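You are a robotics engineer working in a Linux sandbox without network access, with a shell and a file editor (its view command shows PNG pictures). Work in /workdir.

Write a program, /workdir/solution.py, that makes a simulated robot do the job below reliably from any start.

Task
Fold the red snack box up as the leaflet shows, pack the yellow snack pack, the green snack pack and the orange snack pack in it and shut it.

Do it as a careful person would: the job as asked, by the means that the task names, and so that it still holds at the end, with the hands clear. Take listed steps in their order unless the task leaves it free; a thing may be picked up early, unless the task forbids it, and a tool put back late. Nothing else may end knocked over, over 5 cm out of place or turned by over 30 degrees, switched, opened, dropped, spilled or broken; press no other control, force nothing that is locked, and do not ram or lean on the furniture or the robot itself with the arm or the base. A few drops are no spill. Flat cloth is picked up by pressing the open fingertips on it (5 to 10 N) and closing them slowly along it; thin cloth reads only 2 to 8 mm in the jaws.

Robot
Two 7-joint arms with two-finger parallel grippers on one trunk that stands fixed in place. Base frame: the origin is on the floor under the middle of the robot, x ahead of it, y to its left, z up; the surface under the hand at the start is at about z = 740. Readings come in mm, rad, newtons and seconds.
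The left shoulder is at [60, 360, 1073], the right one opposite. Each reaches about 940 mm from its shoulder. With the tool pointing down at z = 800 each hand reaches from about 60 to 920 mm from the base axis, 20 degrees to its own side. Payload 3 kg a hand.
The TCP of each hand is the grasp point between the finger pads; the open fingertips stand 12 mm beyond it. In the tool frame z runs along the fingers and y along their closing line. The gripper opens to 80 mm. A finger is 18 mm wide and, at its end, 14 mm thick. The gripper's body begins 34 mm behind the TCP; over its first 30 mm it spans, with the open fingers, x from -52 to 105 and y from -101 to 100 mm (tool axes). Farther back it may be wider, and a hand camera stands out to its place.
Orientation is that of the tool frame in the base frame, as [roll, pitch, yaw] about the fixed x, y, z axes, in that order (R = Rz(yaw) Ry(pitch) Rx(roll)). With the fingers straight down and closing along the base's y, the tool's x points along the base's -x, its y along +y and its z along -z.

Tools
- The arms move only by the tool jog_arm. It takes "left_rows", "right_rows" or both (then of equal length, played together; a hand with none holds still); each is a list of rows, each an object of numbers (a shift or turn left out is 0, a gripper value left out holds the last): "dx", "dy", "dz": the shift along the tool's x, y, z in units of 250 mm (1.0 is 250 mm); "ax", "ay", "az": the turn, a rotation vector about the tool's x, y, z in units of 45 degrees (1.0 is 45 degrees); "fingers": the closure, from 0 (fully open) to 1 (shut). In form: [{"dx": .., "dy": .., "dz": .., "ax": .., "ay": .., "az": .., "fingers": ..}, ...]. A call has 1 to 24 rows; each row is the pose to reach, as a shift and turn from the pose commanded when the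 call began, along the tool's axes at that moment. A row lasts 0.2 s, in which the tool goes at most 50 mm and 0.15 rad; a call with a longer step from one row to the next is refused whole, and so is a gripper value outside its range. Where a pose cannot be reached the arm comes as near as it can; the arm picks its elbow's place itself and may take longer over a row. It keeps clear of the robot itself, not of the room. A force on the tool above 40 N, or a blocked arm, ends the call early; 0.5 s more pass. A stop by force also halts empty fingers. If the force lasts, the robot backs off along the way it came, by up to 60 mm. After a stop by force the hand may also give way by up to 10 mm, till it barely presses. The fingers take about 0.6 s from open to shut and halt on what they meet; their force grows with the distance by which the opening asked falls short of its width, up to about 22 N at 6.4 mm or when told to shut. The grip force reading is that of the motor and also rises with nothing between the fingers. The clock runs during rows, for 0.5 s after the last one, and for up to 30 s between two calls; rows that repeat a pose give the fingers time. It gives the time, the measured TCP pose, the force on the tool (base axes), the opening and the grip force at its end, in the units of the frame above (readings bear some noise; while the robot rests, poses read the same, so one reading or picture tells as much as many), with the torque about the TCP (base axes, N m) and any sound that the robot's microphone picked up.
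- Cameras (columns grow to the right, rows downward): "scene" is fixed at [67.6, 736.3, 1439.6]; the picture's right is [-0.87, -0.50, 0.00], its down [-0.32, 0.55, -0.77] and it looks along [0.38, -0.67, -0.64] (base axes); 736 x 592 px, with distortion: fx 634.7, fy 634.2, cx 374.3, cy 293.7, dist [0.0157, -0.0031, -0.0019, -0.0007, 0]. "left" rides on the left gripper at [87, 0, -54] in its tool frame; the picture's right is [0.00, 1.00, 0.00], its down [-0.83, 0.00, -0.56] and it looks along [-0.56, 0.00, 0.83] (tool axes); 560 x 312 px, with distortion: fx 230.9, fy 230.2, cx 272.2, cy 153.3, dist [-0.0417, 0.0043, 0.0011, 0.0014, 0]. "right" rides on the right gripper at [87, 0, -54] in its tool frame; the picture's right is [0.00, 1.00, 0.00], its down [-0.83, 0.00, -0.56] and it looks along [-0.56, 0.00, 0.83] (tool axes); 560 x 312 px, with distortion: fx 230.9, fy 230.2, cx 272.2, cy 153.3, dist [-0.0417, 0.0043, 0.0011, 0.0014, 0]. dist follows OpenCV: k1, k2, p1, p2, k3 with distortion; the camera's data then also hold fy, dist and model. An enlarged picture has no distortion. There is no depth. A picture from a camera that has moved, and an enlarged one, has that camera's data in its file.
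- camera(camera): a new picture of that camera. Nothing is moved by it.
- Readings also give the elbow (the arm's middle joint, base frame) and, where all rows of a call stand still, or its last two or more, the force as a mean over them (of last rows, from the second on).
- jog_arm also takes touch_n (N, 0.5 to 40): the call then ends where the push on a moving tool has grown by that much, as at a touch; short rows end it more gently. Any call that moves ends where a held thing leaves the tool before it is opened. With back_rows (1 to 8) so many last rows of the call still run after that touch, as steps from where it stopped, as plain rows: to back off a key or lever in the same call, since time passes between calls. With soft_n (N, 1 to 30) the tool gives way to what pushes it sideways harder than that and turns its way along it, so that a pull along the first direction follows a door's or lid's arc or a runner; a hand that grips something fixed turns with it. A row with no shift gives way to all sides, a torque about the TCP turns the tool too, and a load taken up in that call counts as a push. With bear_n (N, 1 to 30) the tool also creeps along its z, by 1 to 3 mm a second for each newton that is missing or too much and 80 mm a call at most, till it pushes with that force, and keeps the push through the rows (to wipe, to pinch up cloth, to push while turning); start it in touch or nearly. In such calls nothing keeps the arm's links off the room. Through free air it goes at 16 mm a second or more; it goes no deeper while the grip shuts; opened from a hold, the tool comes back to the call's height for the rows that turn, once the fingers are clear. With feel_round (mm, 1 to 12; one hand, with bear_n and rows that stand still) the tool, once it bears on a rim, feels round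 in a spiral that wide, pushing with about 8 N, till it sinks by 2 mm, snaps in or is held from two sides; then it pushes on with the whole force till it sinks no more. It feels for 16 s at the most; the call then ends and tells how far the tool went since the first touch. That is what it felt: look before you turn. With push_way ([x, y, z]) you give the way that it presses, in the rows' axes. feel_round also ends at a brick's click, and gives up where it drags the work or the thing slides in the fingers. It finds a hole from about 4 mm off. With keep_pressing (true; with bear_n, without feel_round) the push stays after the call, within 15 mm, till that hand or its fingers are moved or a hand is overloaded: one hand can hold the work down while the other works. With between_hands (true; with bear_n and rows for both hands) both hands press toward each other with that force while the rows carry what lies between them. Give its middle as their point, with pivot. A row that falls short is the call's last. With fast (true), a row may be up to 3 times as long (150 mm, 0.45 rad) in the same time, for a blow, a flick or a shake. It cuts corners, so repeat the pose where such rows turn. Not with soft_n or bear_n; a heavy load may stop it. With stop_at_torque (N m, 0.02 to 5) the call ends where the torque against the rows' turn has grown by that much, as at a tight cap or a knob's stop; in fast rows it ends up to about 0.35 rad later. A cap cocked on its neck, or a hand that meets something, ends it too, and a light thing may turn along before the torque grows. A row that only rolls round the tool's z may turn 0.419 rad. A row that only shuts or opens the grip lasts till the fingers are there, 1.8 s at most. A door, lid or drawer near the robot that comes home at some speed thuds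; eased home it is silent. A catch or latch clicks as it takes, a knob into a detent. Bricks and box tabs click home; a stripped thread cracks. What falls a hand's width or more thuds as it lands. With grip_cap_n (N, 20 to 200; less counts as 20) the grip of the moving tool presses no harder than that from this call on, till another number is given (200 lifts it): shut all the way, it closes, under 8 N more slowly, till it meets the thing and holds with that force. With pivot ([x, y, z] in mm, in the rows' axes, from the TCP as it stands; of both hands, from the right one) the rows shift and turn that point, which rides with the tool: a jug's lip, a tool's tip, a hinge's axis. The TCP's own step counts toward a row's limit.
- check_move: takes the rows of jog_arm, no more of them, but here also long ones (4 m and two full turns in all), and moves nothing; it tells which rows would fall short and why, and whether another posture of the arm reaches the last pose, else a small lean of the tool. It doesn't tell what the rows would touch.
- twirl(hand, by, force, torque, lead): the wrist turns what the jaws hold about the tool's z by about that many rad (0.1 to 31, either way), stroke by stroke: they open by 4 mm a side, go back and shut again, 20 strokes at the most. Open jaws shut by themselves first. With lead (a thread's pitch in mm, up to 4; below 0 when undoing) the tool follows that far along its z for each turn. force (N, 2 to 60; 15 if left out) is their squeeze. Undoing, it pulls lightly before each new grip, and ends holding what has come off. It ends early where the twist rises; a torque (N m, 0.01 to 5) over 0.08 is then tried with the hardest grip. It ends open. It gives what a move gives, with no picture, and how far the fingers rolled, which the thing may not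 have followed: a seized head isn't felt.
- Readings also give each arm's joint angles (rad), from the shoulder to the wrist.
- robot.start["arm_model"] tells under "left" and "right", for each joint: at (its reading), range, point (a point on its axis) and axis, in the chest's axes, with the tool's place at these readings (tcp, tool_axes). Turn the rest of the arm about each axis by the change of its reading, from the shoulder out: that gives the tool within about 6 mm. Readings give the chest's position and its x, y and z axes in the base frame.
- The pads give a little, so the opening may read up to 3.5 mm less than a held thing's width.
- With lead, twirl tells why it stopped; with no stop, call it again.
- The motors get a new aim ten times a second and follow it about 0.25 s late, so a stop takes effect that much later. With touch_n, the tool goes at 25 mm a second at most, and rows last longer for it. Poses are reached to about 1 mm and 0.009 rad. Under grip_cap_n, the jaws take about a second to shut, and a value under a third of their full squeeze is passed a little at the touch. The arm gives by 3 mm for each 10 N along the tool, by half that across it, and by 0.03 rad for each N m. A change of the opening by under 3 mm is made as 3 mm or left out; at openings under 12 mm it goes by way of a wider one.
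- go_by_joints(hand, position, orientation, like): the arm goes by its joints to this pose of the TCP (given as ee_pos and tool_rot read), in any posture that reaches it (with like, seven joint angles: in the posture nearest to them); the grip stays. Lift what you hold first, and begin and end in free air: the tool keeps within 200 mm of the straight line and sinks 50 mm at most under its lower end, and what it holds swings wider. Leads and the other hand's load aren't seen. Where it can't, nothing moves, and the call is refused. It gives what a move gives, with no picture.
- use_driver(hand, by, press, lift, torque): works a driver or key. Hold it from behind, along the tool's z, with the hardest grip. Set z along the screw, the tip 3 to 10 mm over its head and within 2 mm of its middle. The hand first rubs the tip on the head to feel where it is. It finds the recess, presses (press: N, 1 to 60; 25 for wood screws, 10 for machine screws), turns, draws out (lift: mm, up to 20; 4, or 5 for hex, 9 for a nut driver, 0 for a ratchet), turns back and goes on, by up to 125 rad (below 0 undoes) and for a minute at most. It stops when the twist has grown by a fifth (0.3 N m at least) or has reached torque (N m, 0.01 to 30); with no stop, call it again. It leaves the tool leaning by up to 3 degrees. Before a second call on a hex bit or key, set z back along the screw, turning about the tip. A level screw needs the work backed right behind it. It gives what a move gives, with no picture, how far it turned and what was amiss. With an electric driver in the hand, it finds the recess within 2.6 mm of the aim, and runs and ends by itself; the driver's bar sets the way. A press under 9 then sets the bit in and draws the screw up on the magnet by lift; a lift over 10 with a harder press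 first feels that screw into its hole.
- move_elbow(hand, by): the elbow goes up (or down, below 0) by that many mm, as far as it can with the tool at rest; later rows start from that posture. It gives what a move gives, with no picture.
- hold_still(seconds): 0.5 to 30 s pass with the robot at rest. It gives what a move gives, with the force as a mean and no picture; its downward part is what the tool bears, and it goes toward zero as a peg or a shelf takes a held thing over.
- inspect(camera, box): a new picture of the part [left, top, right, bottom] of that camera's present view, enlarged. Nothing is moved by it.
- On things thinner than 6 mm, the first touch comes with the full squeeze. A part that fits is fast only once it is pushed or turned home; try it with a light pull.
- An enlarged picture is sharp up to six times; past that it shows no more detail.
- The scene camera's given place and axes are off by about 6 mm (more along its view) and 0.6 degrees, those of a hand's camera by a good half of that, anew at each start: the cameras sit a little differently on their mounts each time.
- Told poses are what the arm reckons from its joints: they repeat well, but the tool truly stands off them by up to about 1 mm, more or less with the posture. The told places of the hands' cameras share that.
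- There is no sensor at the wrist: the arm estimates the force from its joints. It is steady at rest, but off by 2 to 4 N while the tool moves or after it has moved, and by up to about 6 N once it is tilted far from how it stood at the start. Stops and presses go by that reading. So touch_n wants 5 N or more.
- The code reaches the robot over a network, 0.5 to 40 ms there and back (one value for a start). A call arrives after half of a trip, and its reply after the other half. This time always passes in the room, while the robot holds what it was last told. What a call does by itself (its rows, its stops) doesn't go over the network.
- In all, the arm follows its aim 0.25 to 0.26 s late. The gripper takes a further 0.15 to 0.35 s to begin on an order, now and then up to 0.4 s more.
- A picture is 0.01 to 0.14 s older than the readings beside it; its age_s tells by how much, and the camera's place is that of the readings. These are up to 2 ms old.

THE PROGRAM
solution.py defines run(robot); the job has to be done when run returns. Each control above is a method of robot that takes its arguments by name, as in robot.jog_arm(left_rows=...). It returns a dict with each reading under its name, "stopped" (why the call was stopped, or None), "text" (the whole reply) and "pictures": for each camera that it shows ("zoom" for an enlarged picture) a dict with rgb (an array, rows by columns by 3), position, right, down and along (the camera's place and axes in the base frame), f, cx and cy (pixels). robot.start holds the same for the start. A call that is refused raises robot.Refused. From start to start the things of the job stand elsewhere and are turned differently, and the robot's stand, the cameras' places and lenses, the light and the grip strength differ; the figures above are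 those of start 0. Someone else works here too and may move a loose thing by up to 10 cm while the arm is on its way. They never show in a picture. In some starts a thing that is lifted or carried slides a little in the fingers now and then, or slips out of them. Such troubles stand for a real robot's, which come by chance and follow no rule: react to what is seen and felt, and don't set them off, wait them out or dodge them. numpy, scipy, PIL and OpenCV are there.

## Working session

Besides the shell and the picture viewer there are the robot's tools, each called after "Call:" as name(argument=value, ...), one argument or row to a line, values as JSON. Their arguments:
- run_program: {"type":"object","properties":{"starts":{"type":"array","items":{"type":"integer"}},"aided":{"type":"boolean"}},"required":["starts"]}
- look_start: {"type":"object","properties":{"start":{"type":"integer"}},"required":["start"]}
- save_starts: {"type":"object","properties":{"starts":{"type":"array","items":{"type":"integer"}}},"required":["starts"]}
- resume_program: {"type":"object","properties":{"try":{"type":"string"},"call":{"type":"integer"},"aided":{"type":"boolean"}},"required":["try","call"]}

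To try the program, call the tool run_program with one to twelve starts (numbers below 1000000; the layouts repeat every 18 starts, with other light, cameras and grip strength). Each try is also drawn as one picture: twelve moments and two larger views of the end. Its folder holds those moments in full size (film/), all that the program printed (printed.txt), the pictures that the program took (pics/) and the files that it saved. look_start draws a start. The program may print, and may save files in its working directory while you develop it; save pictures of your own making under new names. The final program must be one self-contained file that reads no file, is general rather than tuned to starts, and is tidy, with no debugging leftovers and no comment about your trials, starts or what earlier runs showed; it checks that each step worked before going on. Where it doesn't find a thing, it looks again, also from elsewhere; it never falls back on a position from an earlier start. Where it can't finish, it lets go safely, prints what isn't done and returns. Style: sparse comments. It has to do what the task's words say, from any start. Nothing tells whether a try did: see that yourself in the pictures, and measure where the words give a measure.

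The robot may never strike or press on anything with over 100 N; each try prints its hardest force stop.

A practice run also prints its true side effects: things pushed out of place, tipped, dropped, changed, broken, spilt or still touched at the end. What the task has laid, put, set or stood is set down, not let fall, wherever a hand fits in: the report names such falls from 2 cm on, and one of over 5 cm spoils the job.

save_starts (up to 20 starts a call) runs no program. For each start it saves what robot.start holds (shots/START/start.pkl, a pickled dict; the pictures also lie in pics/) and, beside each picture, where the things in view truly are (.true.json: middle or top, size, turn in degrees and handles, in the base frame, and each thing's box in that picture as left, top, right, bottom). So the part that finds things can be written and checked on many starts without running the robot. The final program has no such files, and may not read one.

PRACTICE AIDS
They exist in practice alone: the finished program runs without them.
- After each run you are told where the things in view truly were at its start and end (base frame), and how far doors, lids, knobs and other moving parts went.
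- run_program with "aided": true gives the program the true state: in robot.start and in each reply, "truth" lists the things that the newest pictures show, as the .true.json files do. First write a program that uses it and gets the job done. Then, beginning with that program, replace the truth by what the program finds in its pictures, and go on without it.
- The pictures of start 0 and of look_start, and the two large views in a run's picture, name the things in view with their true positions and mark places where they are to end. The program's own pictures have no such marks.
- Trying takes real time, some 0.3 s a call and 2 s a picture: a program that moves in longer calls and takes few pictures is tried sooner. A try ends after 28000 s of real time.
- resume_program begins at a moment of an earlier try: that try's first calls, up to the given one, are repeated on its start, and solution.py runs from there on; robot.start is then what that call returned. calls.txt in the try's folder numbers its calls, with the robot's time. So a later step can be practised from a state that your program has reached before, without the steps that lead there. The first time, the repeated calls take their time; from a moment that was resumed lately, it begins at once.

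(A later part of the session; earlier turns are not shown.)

```bash
cd /workdir/dev && ls -la && cat build.sh
```

```text
total 140
drwxr-xr-x 3 agent agent  4096 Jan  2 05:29 .
drwxr-xr-x 8 agent agent  4096 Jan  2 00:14 ..
-rwxr-xr-x 1 agent agent    93 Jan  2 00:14 build.sh
-rw-r--r-- 1 agent agent  1099 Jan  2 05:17 d1.py
-rw-r--r-- 1 agent agent  5943 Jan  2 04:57 dbg.py
-rw-r--r-- 1 agent agent  7292 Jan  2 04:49 fake.py
-rw-r--r-- 1 agent agent  4936 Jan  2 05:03 fold.py
-rw-r--r-- 1 agent agent   650 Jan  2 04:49 k1.py
-rw-r--r-- 1 agent agent   354 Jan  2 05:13 lay.py
-rw-r--r-- 1 agent agent  7551 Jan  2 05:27 lib.py
-rw-r--r-- 1 agent agent  5971 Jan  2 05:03 lid.py
-rw-r--r-- 1 agent agent    93 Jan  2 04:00 main.py
-rw-r--r-- 1 agent agent   873 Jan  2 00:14 mont.py
drwxr-xr-x 2 agent agent  4096 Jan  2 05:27 old
-rw-r--r-- 1 agent agent   986 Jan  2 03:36 pack.py
-rw-r--r-- 1 agent agent  1645 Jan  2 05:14 plotlay.py
-rw-r--r-- 1 agent agent 11611 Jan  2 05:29 see.py
-rw-r--r-- 1 agent agent  2230 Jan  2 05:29 truepose.pkl
-rw-r--r-- 1 agent agent  1642 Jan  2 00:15 util.py
-rw-r--r-- 1 agent agent   351 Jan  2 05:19 v0.py
-rw-r--r-- 1 agent agent  1720 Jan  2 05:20 v1.py
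-rw-r--r-- 1 agent agent  1746 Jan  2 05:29 v2.py
-rw-r--r-- 1 agent agent  1239 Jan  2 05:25 v3.py
-rw-r--r-- 1 agent agent   963 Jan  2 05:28 v4.py
-rw-r--r-- 1 agent agent   855 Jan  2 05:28 v5.py
#!/bin/bash
cd /workdir/dev; cat "$@" > ../solution.py; python3 -m py_compile ../solution.py
```

```bash
cd /workdir/dev && cat lib.py
```

```text
"""Folds the snack box, packs it and shuts it.

Places on the box are (u, v, z) in mm from the middle of its base: u away from the robot,
v towards the lid, z up from the board. Angles are in degrees.
"""
import numpy as np
import cv2
from scipy.ndimage import map_coordinates
from scipy.optimize import least_squares
from scipy.spatial.transform import Rotation as Rot

X, Y, Z = np.eye(3)
DOWN = np.diag([-1.0, 1.0, -1.0])
HANDS = ("left", "right")
MID_YAW = {"left": -80.0, "right": 80.0}
SHOULDER = {"left": (60, 360), "right": (60, -360)}
TIP = np.array([0.0, 0.0, 12.0])


def vec(*a):
    return np.array(a, float)


def turn(axis, deg):
    axis = np.asarray(axis, float)
    return Rot.from_rotvec(axis / np.linalg.norm(axis) * np.radians(deg)).as_matrix()


def cs(deg):
    return np.cos(np.radians(deg)), np.sin(np.radians(deg))


def wrap(deg, mid=0.0, period=360.0):
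    return (deg - mid + period / 2) % period - period / 2 + mid


def attitude(yaw, lean=(0, 0)):
    """Fingers down, turned by yaw, the wrist leaning by `lean` degrees towards x and y."""
    return Rot.from_rotvec(np.radians([-lean[1], lean[0], 0])).as_matrix() @ turn(Z, yaw) @ DOWN


def yaw_lean(R, hand):
    up = -R[:, 2]
    s = np.hypot(up[0], up[1])
    lean = up[:2] / max(s, 1e-9) * np.degrees(np.arctan2(s, up[2]))
    M = Rot.from_rotvec(np.radians([lean[1], -lean[0], 0])).as_matrix() @ R @ DOWN
    return vec(wrap(np.degrees(np.arctan2(M[1, 0], M[0, 0])), MID_YAW[hand]), *lean)


def apart(a, b):
    return np.linalg.norm(a[0] - b[0]) + 100 * np.linalg.norm(a[1] - b[1])


class Frame:
    """A level frame in the room."""

    def __init__(self, origin, yaw):
        self.o, self.yaw, self.R = np.array(origin, float), float(yaw), turn(Z, yaw)

    def world(self, p):
        return self.o + np.asarray(p, float) @ self.R.T

    def local(self, p):
        return (np.asarray(p, float) - self.o) @ self.R

    def sub(self, origin, yaw):
        return Frame(self.world(origin), self.yaw + yaw)

    def pose(self, p, yaw=0, lean=(0, 0), gap=None, tip=TIP):
        """The tool pose that puts the tool's point `tip` at p."""
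        R = self.R @ attitude(yaw, lean)
        return self.world(p) - R @ np.asarray(tip, float), R, gap


ROOM = Frame((0, 0, 0), 0)
PARK = {"left": ROOM.pose((470, 420, 1000), -90, gap=80), "right": ROOM.pose((430, -330, 1000), 90, gap=80)}


class Trouble(Exception):
    """A step that did not go as it should."""


class Bot:
    """Moves the hands through poses (place, turn, gap between the fingers)."""

    def __init__(self, robot):
        self.robot = robot
        self.now = dict(robot.start)
        self.cmd = {h: self.pose(h) for h in HANDS}
        self.mounts = {h: np.zeros(6) for h in HANDS}

    def call(self, tool, **args):
        try:
            self.now.update(getattr(self.robot, tool)(**args))
        except self.robot.Refused as why:
            raise Trouble(f"{tool} was refused: {why}") from None

    def pose(self, h):
        return np.array(self.now[h + "_ee_pos"], float), Rot.from_euler("xyz", self.now[h + "_tool_rot"]).as_matrix()

    def point(self, h, tip=TIP):
        p, R = self.pose(h)
        return p + R @ np.asarray(tip, float)

    def opening(self, h):
        return self.now[h + "_opening"]

    def sync(self, h):
        self.cmd[h] = self.pose(h)

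    def rows(self, h, poses):
        p0, R0 = self.cmd[h]
        out = []
        for p, R, gap in poses:
            shift = R0.T @ (p - p0) / 250
            spin = Rot.from_matrix(R0.T @ R).as_rotvec() / (np.pi / 4)
            row = dict(zip(("dx", "dy", "dz", "ax", "ay", "az"), map(float, (*shift, *spin))))
            if gap is not None:
                row["fingers"] = float(np.clip(1 - gap / 80, 0, 1))
            out.append(row)
        return out

    def path(self, h, way, step):
        p0, R0 = self.cmd[h]
        a0 = yaw_lean(R0, h)
        out = []
        for p, R, gap in way:
            a = yaw_lean(R, h)
            n = int(max(1, np.ceil(np.linalg.norm(p - p0) / step), np.ceil(np.linalg.norm(a - a0) / 7.5)))
            for k in np.arange(1, n + 1) / n:
                ak = a0 + (a - a0) * k
                out.append((p0 + (p - p0) * k, attitude(ak[0], ak[1:]), gap))
            p0, a0 = p, a
        return out

    def go(self, ways, step=40.0, carry=False, **opts):
        """Plays each hand's way; tells whether a touch ended it."""
        paths = {h: self.path(h, w, step) for h, w in ways.items()}
        n = max(len(v) for v in paths.values())
        paths = {h: v + [v[-1]] * (n - len(v)) for h, v in paths.items()}
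        i = 0
        while i < n:
            part = {h: v[i:i + 24] for h, v in paths.items()}
            self.call("jog_arm", **{h + "_rows": self.rows(h, v) for h, v in part.items()}, **opts)
            self.trace(part, opts)
            stop = self.now["stopped"] or ("out of reach" if "out of reach" in self.now["text"] else None)
            if not stop:
                self.cmd.update({h: v[-1][:2] for h, v in part.items()})
                i += 24
                continue
            for h in paths:
                self.sync(h)
            lost = "held thing left" in stop
            if lost and not carry:
                i += max(1, min(int(np.argmin([apart(pose, self.cmd[h]) for pose in v])) for h, v in part.items()))
            elif "touch_n" in opts and self.now["stopped"] and not lost:
                return True
            else:
                raise Trouble(stop)
        return False

    def move(self, h, way, step=40.0, **opts):
        return self.go({h: way}, step, **opts)

    def shifted(self, h, by=0, gap=None):
        return self.cmd[h][0] + np.asarray(by, float), self.cmd[h][1], gap

    def shift(self, h, by, step=40.0, gap=None, **opts):
        return self.move(h, [self.shifted(h, by, gap)], step, **opts)

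    def grip(self, h, gap):
        self.move(h, [self.shifted(h, gap=gap)] * 3)
        return self.opening(h)

    def touch(self, h, depth, force=6, step=2.0):
        return self.shift(h, -depth * Z, step, touch_n=force)

    def bear(self, h, force, rows=5, **opts):
        self.move(h, [self.shifted(h)] * rows, bear_n=force, push_way=list(self.cmd[h][1].T @ -Z), **opts)

    def release(self, h, height=70):
        """Lifts a hand off what it bears on; bearing has moved its commanded pose."""
        self.move(h, [self.shifted(h, 12 * Z), self.shifted(h, height * Z)])
        self.sync(h)

    def wait(self, seconds):
        self.call("hold_still", seconds=seconds)

    def straighten(self, h):
        """Brings the elbow back over the line from the shoulder to the wrist."""
        p, R = self.cmd[h]
        wrist = p - 210 * R[:, 2]
        swing = np.arctan2(wrist[1] - SHOULDER[h][1], wrist[0] - SHOULDER[h][0]) * (-1 if h == "left" else 1)
        like = [swing, 0.2, 0.0, 2.3, 0.0, 0.7, self.now[h + "_joint angles"][6]]
        self.call("go_by_joints", hand=h, position=list(p), orientation=list(Rot.from_matrix(R).as_euler("xyz")), like=like)
        self.sync(h)

    def park(self, h):
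        if apart(self.cmd[h], PARK[h]) > 10:
            self.move(h, [self.shifted(h, max(0, 940 - self.cmd[h][0][2]) * Z), PARK[h]])
            self.straighten(h)

    def look(self, h, pose=None):
        if pose is not None:
            self.move(h, [self.shifted(h, max(0, min(pose[0][2], 900) - self.cmd[h][0][2]) * Z), pose, pose])
        self.call("camera", camera=h)
        return View(h, self.now["pictures"][h], self.pose(h), self.opening(h), self.mounts[h])
```

```bash
cd /workdir/dev && cat see.py
```

```text
# ---------------------------------------------------------------- seeing

LENS = vec(87, 0, -54)
FINE = 3
TABLE = 740
BOARD = (340, 760, 12)
PACK = (120, 42, 20)
PACKS = ("yellow", "green", "orange")


def mirrored(half):
    return half + [(-u, v) for u, v in half[::-1]]


# name: (parent, a point on the hinge, the way from the hinge, outline when flat)
PANELS = {
    "base": (None, (0, 0), (0, 1), mirrored([(86.5, -91.3), (86.5, 91.8)])),
    "front": ("base", (0, -91.3), (0, -1), mirrored([(87, -140), (87, -91.3)])),
    "rim": ("front", (0, -140), (0, -1), mirrored([(82.5, -147), (82.5, -140)])),
    "inner": ("rim", (0, -147), (0, -1), mirrored([(30, -194), (31, -196.5), (62, -196.5), (63, -194), (80, -194), (82.5, -147)])),
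    "back": ("base", (0, 91.8), (0, 1), mirrored([(86, 91.8), (86, 140.8)])),
    "lid": ("back", (0, 140.8), (0, 1), mirrored([(82, 140.8), (82, 313.8)])),
    "flap": ("lid", (0, 313.8), (0, 1), mirrored([(76, 313.8), (65, 353)])),
}
END = {-1: "near", 1: "far"}
for su, end in END.items():
    for name, parent, hinge, way, outline in (
            ("side", "base", (86.5, 0), (1, 0), [(86.5, -90), (135, -90), (135, 90), (86.5, 90)]),
            ("front ear", end + " side", (0, -88.3), (0, -1), [(89, -148), (123, -148), (132.5, -129), (132.5, -88.3), (89, -88.3)]),
            ("back ear", end + " side", (0, 88.5), (0, 1), [(89, 144), (123, 144), (132.5, 125), (132.5, 88.5), (89, 88.5)]),
            ("wing", "lid", (82, 0), (1, 0), [(82, 147), (89, 148), (97, 153), (105, 162), (113, 175), (122, 192), (122, 290), (82, 307)])):
        PANELS[end + " " + name] = (parent, (su * hinge[0], hinge[1]), (su * way[0], way[1]), [(su * u, v) for u, v in outline])


def beads(corners, step=5.0):
    """Points along a closed outline, its corners among them."""
    a = np.array(corners, float)
    return np.vstack([np.linspace(p, q, int(np.linalg.norm(q - p) / step) + 1, endpoint=False) for p, q in zip(a, np.roll(a, -1, 0))])


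RIMS = {name: beads(panel[3]) for name, panel in PANELS.items()}


def box_faces(state, eye):
    """The outline, in the room, of the face that each panel turns to the eye."""
    placed = {None: (turn(Z, state["yaw"]), vec(state["x"], state["y"], state["z"] + 1.5))}
    faces = []
    for name, (parent, hinge, way, _) in PANELS.items():
        R, t = placed[parent]
        if state.get(name):
            bent, hinge = turn((way[1], -way[0], 0), state[name]), vec(*hinge, 0)
            R, t = R @ bent, t + R @ (hinge - bent @ hinge)
        placed[name] = R, t
        faces.append(RIMS[name] @ R[:, :2].T + t + 1.5 * R[:, 2] * np.sign((eye - t) @ R[:, 2]))
    return faces


def signed_distance(mask):
    mask = mask.astype(np.uint8)
    depth = cv2.distanceTransform(mask, cv2.DIST_L2, 5) - cv2.distanceTransform(1 - mask, cv2.DIST_L2, 5)
    return (depth - 0.5 * np.sign(depth)) / FINE


def solid(mask):
    """The mask with its slits and holes filled."""
    mask = cv2.morphologyEx(mask.astype(np.uint8), cv2.MORPH_CLOSE, cv2.getStructuringElement(cv2.MORPH_ELLIPSE, (4 * FINE + 1,) * 2))
    return cv2.drawContours(mask, cv2.findContours(mask, cv2.RETR_EXTERNAL, cv2.CHAIN_APPROX_SIMPLE)[0], -1, 1, -1)


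def sample(image, px):
    return map_coordinates(image, px.T[::-1], order=1, mode="nearest")


class View:
    """A hand camera's picture; mount is that camera's error (mm and degrees, in its own axes)."""

    def __init__(self, hand, picture, tool, gap, mount):
        self.hand, self.c, self.mount = hand, picture, mount
        self.axes = np.array([picture[k] for k in ("right", "down", "along")], float).T
        rgb = cv2.GaussianBlur(picture["rgb"].astype(np.float32), (0, 0), 0.6)
        self.rgb = cv2.resize(rgb, None, fx=FINE, fy=FINE, interpolation=cv2.INTER_LINEAR)
        self.clear = np.zeros(self.rgb.shape[:2], np.uint8)
        self.clear[3 * FINE:-3 * FINE, 3 * FINE:-3 * FINE] = 1
        for s in (-1, 1):
            finger = [(x, s * (gap / 2 + y), z) for x in (-15, 15) for y, z in ((-5, 16), (19, 16), (-5, -40), (40, -40))]
            cv2.fillConvexPoly(self.clear, cv2.convexHull(self.pixels(tool[0] + np.array(finger) @ tool[1].T, np.zeros(6)).astype(np.int32)), 0)
        r, g, b = cv2.split(self.rgb)
        self.red = solid((r - g - np.abs(g - b)) / (r + 10) > 0.27)
        self.depth = signed_distance(self.red)

    def eye(self, mount=None):
        mount = self.mount if mount is None else mount
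        return self.c["position"] + self.axes @ mount[:3], self.axes @ Rot.from_rotvec(np.radians(mount[3:])).as_matrix()

    def pixels(self, points, mount=None):
        eye, axes = self.eye(mount)
        p = (points - eye) @ axes
        x, y = np.clip(p[:, :2] / np.maximum(p[:, 2:], 1), -2, 2).T
        k1, k2, p1, p2, k3 = self.c["dist"]
        rr = x * x + y * y
        k = 1 + rr * (k1 + rr * (k2 + rr * k3))
        u = self.c["cx"] + self.c["f"] * (x * k + 2 * p1 * x * y + p2 * (rr + 2 * x * x))
        v = self.c["cy"] + self.c["fy"] * (y * k + 2 * p2 * x * y + p1 * (rr + 2 * y * y))
        return (np.c_[u, v] + 0.5) * FINE - 0.5

    def draw(self, faces, mount=None):
        mask = np.zeros_like(self.clear)
        for face in faces:
            cv2.fillPoly(mask, [np.round(self.pixels(face, mount) * 16).astype(np.int32)], 1, shift=4)
        return mask

    def mismatch(self, state):
        drawn = self.draw(box_faces(state, self.eye()[0]))
        return np.count_nonzero((drawn ^ self.red) & self.clear)

    def chart(self, image, centre, reach, cell):
        """The image laid on the level square around centre; NaN where that is hidden."""
        s = np.arange(-(reach // cell), reach // cell + 1) * cell
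        px = self.pixels(centre + np.stack(np.meshgrid(s, s, [0], indexing="ij"), -1).reshape(-1, 3))
        return np.where(sample(self.clear, px) > 0, sample(image.astype(np.float32), px), np.nan).reshape(len(s), len(s))

    def colours(self):
        """Masks of the board and of each pack, told apart by how their colours differ from the board's."""
        hue, rich, _ = cv2.split(cv2.cvtColor(self.rgb / 255, cv2.COLOR_RGB2HSV))
        wood = (hue > 27) & (hue < 45) & (rich > 0.28) & (rich < 0.62)
        hue0, rich0 = (np.median(hue[wood]), np.median(rich[wood])) if wood.mean() > 0.02 else (36, 0.45)
        return {"board": (hue < 65) & (rich > 0.62 * rich0) | (self.red > 0),
                "yellow": (hue > hue0 + 7) & (hue < 66) & (rich > 0.9 * rich0),
                "green": (hue > 66) & (hue < 165) & (rich > 0.24),
                "orange": (hue > 13) & (hue < hue0 - 5) & (rich > 1.1 * rich0)}


def aim(target, far, yaw, lean):
    """The pose from which a hand's camera sees the target, clear of the fingers."""
    R = attitude(yaw, lean)
    return target - R @ (LENS + far * vec(-0.44, 0, 0.9)), R, 80


def find_rectangle(chart, centre, cell, size, yaws):
    """The frame of the rectangle that stands out best from its surroundings, and by how much."""
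    k = int((np.hypot(*size) / 2 + 15) / cell)
    x, y = np.mgrid[-k:k + 1, -k:k + 1] * cell
    best = -1, None
    for yaw in yaws:
        c, s = cs(yaw)
        out = np.maximum(np.abs(c * x + s * y) - size[0] / 2, np.abs(c * y - s * x) - size[1] / 2)
        inside = np.clip(0.5 - out / cell, 0, 1)
        ring = np.clip(0.5 - (out - 10) / cell, 0, 1) - inside
        score = cv2.filter2D(chart, -1, inside / inside.sum() - ring / ring.sum(), borderType=cv2.BORDER_CONSTANT)
        if score.max() > best[0]:
            at = (np.unravel_index(score.argmax(), score.shape) - vec(*score.shape) // 2) * cell
            best = score.max(), Frame(centre + vec(*at, 0), yaw)
    return best


def find_board(views, centre):
    charts = np.ma.masked_invalid([view.chart(view.colours()["board"], centre, 640, 4) for view in views])
    return find_rectangle(charts.mean(0).filled(0.5) - 0.5, centre, 4, BOARD[:2], np.arange(-12, 12.1, 0.5))


def bounds(points):
    """The middle, the length and width, and the yaw of the smallest rectangle around level points."""
    a, b, c, _ = cv2.boxPoints(cv2.minAreaRect(points[:, :2].astype(np.float32)))
    short, long = sorted((b - a, c - b), key=np.linalg.norm)
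    return (a + c) / 2, np.linalg.norm([long, short], axis=1), np.degrees(np.arctan2(long[1], long[0]))


def find_pack(view, name, centre, reach):
    """The pack's frame, on the level of centre, or None; and whether its whole outline is seen."""
    cell, middle = 1.5, centre + PACK[2] / 2 * Z
    mask = cv2.morphologyEx(view.colours()[name].astype(np.uint8), cv2.MORPH_OPEN, np.ones((FINE + 1, FINE + 1)))
    chart = np.nan_to_num(view.chart(solid(mask), middle, reach, cell))
    contrast, rough = find_rectangle(chart, centre, cell, PACK[:2], range(0, 180, 6))
    if contrast < 0.25:
        return None, False
    spots = (np.argwhere(chart > 0.5) - len(chart) // 2) * cell + centre[:2]
    spots = np.c_[spots, np.zeros(len(spots))]
    at, size, yaw = bounds(spots[(np.abs(rough.local(spots)[:, :2]) < (76, 34)).all(1)])
    corners = Frame((*at, middle[2]), yaw).world((np.indices((2, 2, 2)).reshape(3, -1).T - 0.5) * PACK)
    eye = view.eye()[0]
    cast, due, _ = bounds(eye + (corners - eye) * (middle[2] - eye[2]) / (corners[:, 2:] - eye[2]))
    if contrast < 0.45 or (np.abs(size - due) > (9, 7)).any():
        return rough, False
    return Frame((*(2 * at - cast), centre[2]), yaw), True


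def fit_box(views, state, free, tune=()):
    """Fits the named values of the box's state, and the mounts of the cameras in `tune`, to the red outline.
    Returns the state and the share of its outline that is really there."""
    state = dict(state)
    mounts = {view.hand: view.mount for view in views}
    x = np.concatenate([[state.get(name, 0.0) for name in free]] + [mounts[h] for h in tune])
    expected = np.concatenate([x[:len(free)], np.zeros(6 * len(tune))])
    leeway = np.concatenate([np.full(len(free), 20), np.tile([4, 4, 4, 0.4, 0.4, 0.4], len(tune))])

    def outline(x):
        state.update(zip(free, x))
        mounts.update(zip(tune, x[len(free):].reshape(-1, 6)))
        return [box_faces(state, view.eye(mounts[view.hand])[0]) for view in views]

    def misses(x, keep):
        off = [sample(view.depth, view.pixels(np.vstack(faces)[k], mounts[view.hand])) for view, faces, k in zip(views, outline(x), keep)]
        return np.concatenate(off + [(x - expected) / leeway])

    for scale in (6, 2, 0.7):
        keep = []
        for view, faces in zip(views, outline(x)):
            px = view.pixels(np.vstack(faces), mounts[view.hand])
            drawn = signed_distance(solid(view.draw(faces, mounts[view.hand])))
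            keep.append((sample(drawn, px) < 0.45) & (sample(view.clear, px) > 0))
        if sum(k.sum() for k in keep) < 40:
            return state, 0.0
        x = x - 1 + least_squares(lambda d: misses(x + d - 1, keep), np.ones(len(x)), diff_step=0.02, loss="cauchy", f_scale=scale, max_nfev=30).x
    share = float(np.mean(np.abs(misses(x, keep)[:-len(x)]) < 1.5))
    for view in views:
        view.mount[:] = mounts[view.hand]
    return state, share


def search_box(view, state, panels):
    """Rough values for a box that isn't as expected."""
    steps = {"x": 6, "y": 6, "yaw": 3, **dict.fromkeys(panels, 16)}
    for shrink in (1, 1, 2, 4):
        for name, step in steps.items():
            tries = [{**state, name: state.get(name, 0) + k * step / shrink} for k in sorted(range(-7, 8), key=abs)]
            costs = np.array([view.mismatch(t) for t in tries])
            state = tries[np.argmax(costs <= 1.03 * costs.min())]
    return state
```

```bash
cd /workdir/dev && cat fold.py && echo ------------- && cat pack.py && echo ------------ && cat lid.py
```

```text
OUTER = (0, 14, 12)


def hold(b, h, pose, force=28, above=60):
    p, R, gap = pose
    b.move(h, [(p + above * Z, R, gap), (p + 7 * Z, R, gap)])
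    b.touch(h, -16 * Z, 7, 3)
    b.move(h, [b.shifted(h, 0)] * 5, bear_n=force, keep_pressing=True, push_way=list(R.T @ -Z))


def release(b, h, by=(0, 0, 70)):
    b.move(h, [b.shifted(h, 12 * Z), b.shifted(h, by)])
    b.sync(h)


def drag(b, h, F, G):
    p, R, gap = F.pose((0, 0, 3), 0, gap=80)
    b.move(h, [(p + 60 * Z, R, gap), (p + 7 * Z, R, gap)])
    b.touch(h, -16 * Z, 7, 3)
    z = F.local(b.point(h))[2]
    b.move(h, [F.pose((0, 0, z - 3)), G.pose((0, 0, z - 3))], 10)
    b.shift(h, 60 * Z)


def fold_panel(b, h, H, width, top, other, side=0):
    """H: origin on the hinge, x towards the fixed panel."""
    tip = vec(-9, -14, 12)
    spin = 90 if top > 130 else 0

    def at(x, z, a=0):
        return H.pose((x, 9, z), 90 - spin * np.interp(a, (55, 115), (0, 1)), (-np.interp(a, (22, 50), (0, 20)), side), 0, tip)
    b.move(h, [at(-width - 8, 70), at(-width - 8, 6)])
    b.touch(h, -10 * Z)
    z0 = H.local(b.point(h, tip))[2]
    b.move(h, [at(-width - 6, z0 + 0.3), at(5 - width, z0 + 0.3)], 2.5); st(b, "in z0=%.1f hold%s" % (z0, b.force(other)), h, H, tip)
    b.move(h, [at((5 - width) * cs(a)[0], z0 + (width - 5) * cs(a)[1]) for a in (3, 6, 10, 15, 20, 26, 32, 38, 44, 50, 56)]); st(b, "up hold%s" % b.force(other), h, H, tip)
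    b.move(h, [at(-width - 8, 0.75 * width), at(-width - 8, z0 + 2)], 12); st(b, "out")

    def arc(a):
        c, s = cs(a)
        back = np.interp(a, (20, 45, 70, 90, 130), (-4, -2, 1.5, 1.5, 0))
        m, n = cs(np.interp(a, (22, 50, 70, 180), (90, 70, 70, 180)))
        return at(-width * c + 9 * m - back * n, max(z0 + 2, 1.5 + width * s - 9 * n - back * m), a)
    b.move(h, [arc(a) for a in range(18, 56, 5)], 5); st(b, "53 hold%s" % b.force(other), h, H, tip)
    b.move(h, [arc(a) for a in np.linspace(58, top, 20)]); st(b, "top T%s" % b.now[h + "_ft_torque"], h, H, tip)
    if spin:
        b.now.update(b.robot.hold_still(seconds=3)); st(b, "held", h, H, tip)
        b.move(h, [arc(a) for a in np.linspace(top, 115, 5)] + [at(-14, 42, 115), at(-20, 100, 115)], 12); st(b, "rest")
    else:
        b.now.update(b.robot.hold_still(seconds=2))
        b.move(h, [arc(a) for a in np.linspace(top, 70, 6)] + [at(-36, 30, 70), at(-50, 70, 70)], 12); st(b, "rest")


def fold_pair(b, F, v, hinge, width):
    tag(b, "go near")
    b.go({"left": [F.pose((hinge - 37, v, 110), -180, (20, 0), 80)], "right": [F.pose((-hinge - width - 30, v - 60, 110), 90, gap=0)]})
    hold(b, "left", F.pose((hinge - 37, v, 5), -180, (20, 0), 80), 22)
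    tag(b, "near")
    fold_panel(b, "right", F.sub((-hinge, v, 0), 0), width, 168, "left")
    tag(b, "go far")
    release(b, "left")
    b.go({"left": [F.pose((120, v + 30, 100), -180, (20, 0), 0), F.pose((140, v + 30, 100), -90)], "right": [F.pose((41 - hinge, v, 100), 0, (-15, 0), 80)]})
    hold(b, "right", F.pose((41 - hinge, v, 4.5), 0, (-15, 0), 80), 22)
    tag(b, "far")
    fold_panel(b, "left", F.sub((hinge, v, 0), 180), width, 168, "right")
    release(b, "right")


def fold_ear(b, h, F, su, sv, yaw, side=88, start=-30, top=160):
    """su, sv: the corner's signs."""
    c, s = cs(side)
    up, inward = vec(su * c, 0, s), vec(-su * s, 0, c)

    def at(a, gap, height=24):
        r = np.interp(a, (60, 120), (40, 52 if sv < 0 else 49))
        p = vec(su * 86.5, sv * 88.4, 1.5) + height * up + r * (sv * cs(a)[0] * Y + cs(a)[1] * inward)
        return F.pose(p, yaw + su * sv * a, (su * (90 - side), 0), gap)
    b.move(h, [at(start, 40, 80), at(start, 40)], 25)
    b.move(h, [at(start, 6)])
    b.move(h, [at(a, 6) for a in np.linspace(start, top, 27)]); st(b, "ear top", h, F)
    b.now.update(b.robot.hold_still(seconds=4)); st(b, "held", h, F)
    b.move(h, [at(a, 6) for a in np.linspace(top, 100, 10)])
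    b.move(h, [at(100, 36)])
    b.move(h, [at(100, 36, 85)]); st(b, "ear rest")


def fold_ears(b):
    F = true_frame(b)
    b.go({"left": [F.pose((0, 230, 120), -90, gap=80)], "right": [F.pose((-100, -130, 100), 90, gap=34)]})
    hold(b, "left", F.pose((0, 200, 3), -90, (0, 15), gap=80), 20)
    fold_ear(b, "right", true_frame(b), -1, -1, 90)
    fold_ear(b, "right", true_frame(b), 1, -1, 90)
    release(b, "left")
    F = true_frame(b)
    b.go({"right": [F.pose((0, -150, 100), 90, gap=80)], "left": [F.pose((-100, 130, 100), -90, gap=34)]})
    hold(b, "right", F.pose((0, -170, 3), 90, (0, -15), gap=80), 20)
    fold_ear(b, "left", true_frame(b), -1, 1, -90)
    fold_ear(b, "left", true_frame(b), 1, 1, -90)
    F = true_frame(b)
    for su in (-1, 1):
        at = lambda u, z: F.pose((su * u, 10, z), -90, (su * 15, 0), 0, (0, -14 * su, 10))
        b.move("left", [at(106, 90), at(106, 38), at(86, 38)], 15); st(b, "nudge", "left", F)
        b.move("left", [at(106, 38), at(106, 90)], 25); st(b, "nudged")
    release(b, "right")
-------------


def stow(b, F, P, v, goal, offset=0):
    """P: the pack's frame on its top face, x along it."""
    h = "right"
    tag(b, "pick")
    yaw = wrap(P.yaw, 90, 180) - P.yaw
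    at = lambda z, gap: P.pose((offset, 0, z), yaw, gap=gap)
    b.move(h, [at(90, 54), at(8, 54)])
    b.move(h, [at(-14, 54)], 6, touch_n=8)
    b.move(h, [at(-14, 38)] * 3); st(b, "grip %.1f %.0fN" % (b.now[h + "_opening"], b.now[h + "_grasp_force"]), h)
    tag(b, "place")
    end = 180 * round((P.yaw + yaw) / 180)
    to = lambda v, z, gap=None: F.pose((offset * cs(end - yaw)[0], v, z), end, gap=gap)
    b.move(h, [at(90, None), to(v, 100), to(v, 16)], carry=True)
    b.move(h, [to(v, 6)], 2, touch_n=6); st(b, "set", h, F)
    b.move(h, [b.shifted(h, 0, 50)] * 3)
    if goal != v:
        push = lambda v, z: F.pose((0, v + 21 + 14, z), end, gap=0)
        b.move(h, [to(v, 60), push(v + 6, 60), push(v + 6, 10)], 20)
        b.move(h, [push(goal, 10), push(goal + 5, 10)], 8)
    b.shift(h, 100 * Z)
------------


FLAP_TOP = 130


def crease_flap(b, F):
    tag(b, "go flap")
    b.go({"left": [F.pose((120, 400, 120), -180, (12, 0), 0)], "right": [F.pose((-20, 120, 130), 0, (0, -10), gap=50)]})
    b.go({"left": [F.pose((20, 420, 120), 0, (12, 0), 0)], "right": [F.pose((0, 120, 130), 90, (0, -10), gap=50)]})
    hold(b, "right", F.pose((0, 172, 3), 90, (0, -10), gap=50, tip=(9, 0, 12)), 22, above=90)
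    tag(b, "flap")
    fold_panel(b, "left", F.sub((1, 313.8, 0), -90), 39.2, FLAP_TOP, "right", 12)
    release(b, "right", (0, 0, 110))


def pinch_front(b, F, u=0):
    b.move("right", [F.pose((u, -88, 110), 0, gap=22), F.pose((u, -88, 60), 0, gap=22)])
    b.move("right", [F.pose((u, -88, 26), 0, gap=22)], 15)
    b.move("right", [b.shifted("right", 0, 0)] * 3)


def carry_box(b, G):
    b.move("right", [G.pose((0, -88, 26.3), 0)], 15)


def free_front(b):
    b.move("right", [b.shifted("right", 0, 20)] * 3)
    b.shift("right", 40 * Z)


def on_lid(wall, lid, s, out=0.0):
    """(v, z) of the point s along the lid from its hinge and `out` off its middle plane."""
    c, n = cs(wall + lid)
    return vec(91.8, 1.5) + 49 * vec(*cs(wall)) + s * vec(c, n) + out * vec(n, -c)


def bend(a):
    """The back wall's and the lid's angles when the lid is pushed up to a."""
    wall = min(90, a - min(a / 2, 9))
    return wall, a - wall


UL, RELAY, RL = 43, 15, 12


def lid_finger(F, a, off=0.0):
    """The left hand, open, its rear finger's pad under the lid's end, which is raised by a."""
    lean = np.interp(a, (15, 25, 60, 112, 135, 155, 180), (55, 62, 62, 62, 66, 53, 24))
    s = np.interp(a, (55, 100), (158, 146))
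    along = vec(*cs(max(a, 90 - lean)))
    p = on_lid(*bend(a), 174.5, 1.5) - (174.5 - s) * along + off * vec(*cs(-lean))
    if lean > 180 - a:
        return F.pose((UL, *on_lid(*bend(a), s - 14, 1.5)), 0, (0, lean), 80, (0, 54, 12))
    return F.pose((UL, *p), 0, (0, lean), 80, (0, 40, 12))


def raise_lid(b, F):
    tag(b, "lift")

    def at(a, h=22, gap=0):
        return F.pose((-81.5, *on_lid(*bend(a), 95, -h)), 90, (0, -12 - a), gap)
    b.go({"right": [at(0, 110, 22)], "left": [F.pose((UL, 400, 110), 0, (0, 30), 80)]})
    b.straighten("left"); b.straighten("right")
    b.move("right", [at(0, 50, 22)])
    b.move("right", [at(0, 22, 22)], 10)
    b.move("right", [at(0)] * 3); st(b, "pinched %.1f" % b.now["right_opening"], "right", F)
    b.move("right", [at(a) for a in np.linspace(1, RELAY, 7)]); st(b, "lifted", "right", F)
    tag(b, "relay")
    p, R, gap = lid_finger(F, RELAY, 7)
    b.move("left", [(p + F.R @ vec(0, 40, 10), R, gap), (p, R, gap)], 25)
    b.move("left", [lid_finger(F, RELAY + 0.3)], 3); st(b, "under", "left", F, (0, 40, 12))
    snap(b, F.world((0, 280, 60)), 170)
    b.move("right", [at(RELAY, 22, 20)] * 3)
    b.move("right", [at(RELAY, 80, 20)], 25); st(b, "let go")
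    tag(b, "anchor")
    pinch_front(b, F, -35); st(b, "anchored")
    b.move("left", [lid_finger(F, a) for a in np.linspace(17, 60, 15)]); st(b, "60", "left", F, (0, 40, 12))
    b.move("left", [lid_finger(F, a) for a in np.linspace(64, 112, 15)]); st(b, "112", "left", F, (0, 40, 12))
    snap(b, F.world((0, 50, 100)), 220)
    b.now.update(b.robot.hold_still(seconds=3))
    b.move("left", [lid_finger(F, a) for a in np.linspace(108, 62, 12)]); st(b, "62", "left", F, (0, 40, 12))
    free_front(b); st(b, "free")


def straddle(F, lid, back=0.0, wall=True):
    """The left hand with its front finger on the lid and its rear one behind the back wall."""
    e = 90 - lid
    depth = (on_lid(90, lid, 0, 1.5) - (93.3, 38)) @ vec(*cs(e))[::-1]
    tilt = np.degrees(np.arcsin(depth / 80))
    p = vec(93.3, 38) + 80 * vec(-cs(e + tilt)[0], cs(e + tilt)[1]) + back * vec(cs(e)[0], -cs(e)[1])
    return F.pose((UL, *p), 0, (0, e + (tilt if wall else -2)), 80, (0, -40, 12))


def shut(b, F):
    tag(b, "stop")
    S = lambda v, z, lean=42, gap=80: F.pose((0, v, z), 90, (0, -lean), gap, (-9, 0, 12))
    LB, LA, RE = (0, 54, 12), (0, -40, 12), (-9, 0, 12)
    b.move("right", [S(-110, 90, 20), S(-104, 47)])
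    b.move("right", [S(-93.5, 47)], 5); st(b, "stop", "right", F, RE)
    tag(b, "push")
    b.move("left", [lid_finger(F, a) for a in np.linspace(66, 112, 12)]); st(b, "112", "left", F, LB)
    b.move("left", [lid_finger(F, a) for a in np.linspace(115, 135, 7)]); st(b, "135", "left", F, LB)
    tag(b, "slide")
    slide = lambda k: F.pose((UL, *on_lid(90, 45 + 17 * k, 132 - 72 * k, 1.5)), 0, (0, 66 - 38 * k), 80, LB)
    b.move("left", [slide(k) for k in np.linspace(0.1, 1, 10)]); st(b, "slid", "left", F, LB)
    b.move("left", [straddle(F, 62, -78, False), straddle(F, 66, 12, False)], 10); st(b, "slid 2", "left", F, LA)
    b.move("left", [straddle(F, 67, 12), straddle(F, 68)], 4); st(b, "straddle", "left", F, LA)
    snap(b, F.world((0, 0, 60)), 200)
    tag(b, "tuck")
    b.move("right", [S(-112, 52), S(-112, 90, 20), S(-100, 90, 20)], 20)
    b.move("right", [S(-88, 89, 20), S(-72, 84, 20)], 3); st(b, "flap in", "right", F, RE)
    snap(b, cam="right")
    steps = np.linspace(69, 83, 15)
    b.go({"left": [straddle(F, a) for a in steps[:8]], "right": [S(np.interp(a, (68, 76), (-72, -75)), np.interp(a, (68, 76), (84, 61)), 20) for a in steps[:8]]}); st(b, "76", "right", F, RE)
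    b.go({"left": [straddle(F, a) for a in steps[8:]], "right": [S(np.interp(a, (79, 83), (-75, -78)), 61, 20) for a in steps[8:]]}); st(b, "83", "right", F, RE)
    snap(b, cam="right")
    tag(b, "home")
    b.move("right", [S(-100, 63, 20), S(-130, 110, 20)], 15); st(b, "away")
    b.move("left", [straddle(F, a) for a in np.linspace(84, 94, 11)]); st(b, "94", "left", F, LA)
    snap(b, F.world((0, 0, 60)), 160)
    tag(b, "leave")
    b.shift("left", F.R @ vec(0, 1, 8), 2); st(b, "8 up")
    b.shift("left", F.R @ vec(0, 10, 25), 4); st(b, "33 up")
    b.shift("left", F.R @ vec(0, 120, 100)); st(b, "left off")
    for k in range(2):
        b.now.update(b.robot.hold_still(seconds=15)); st(b, "wait")
```

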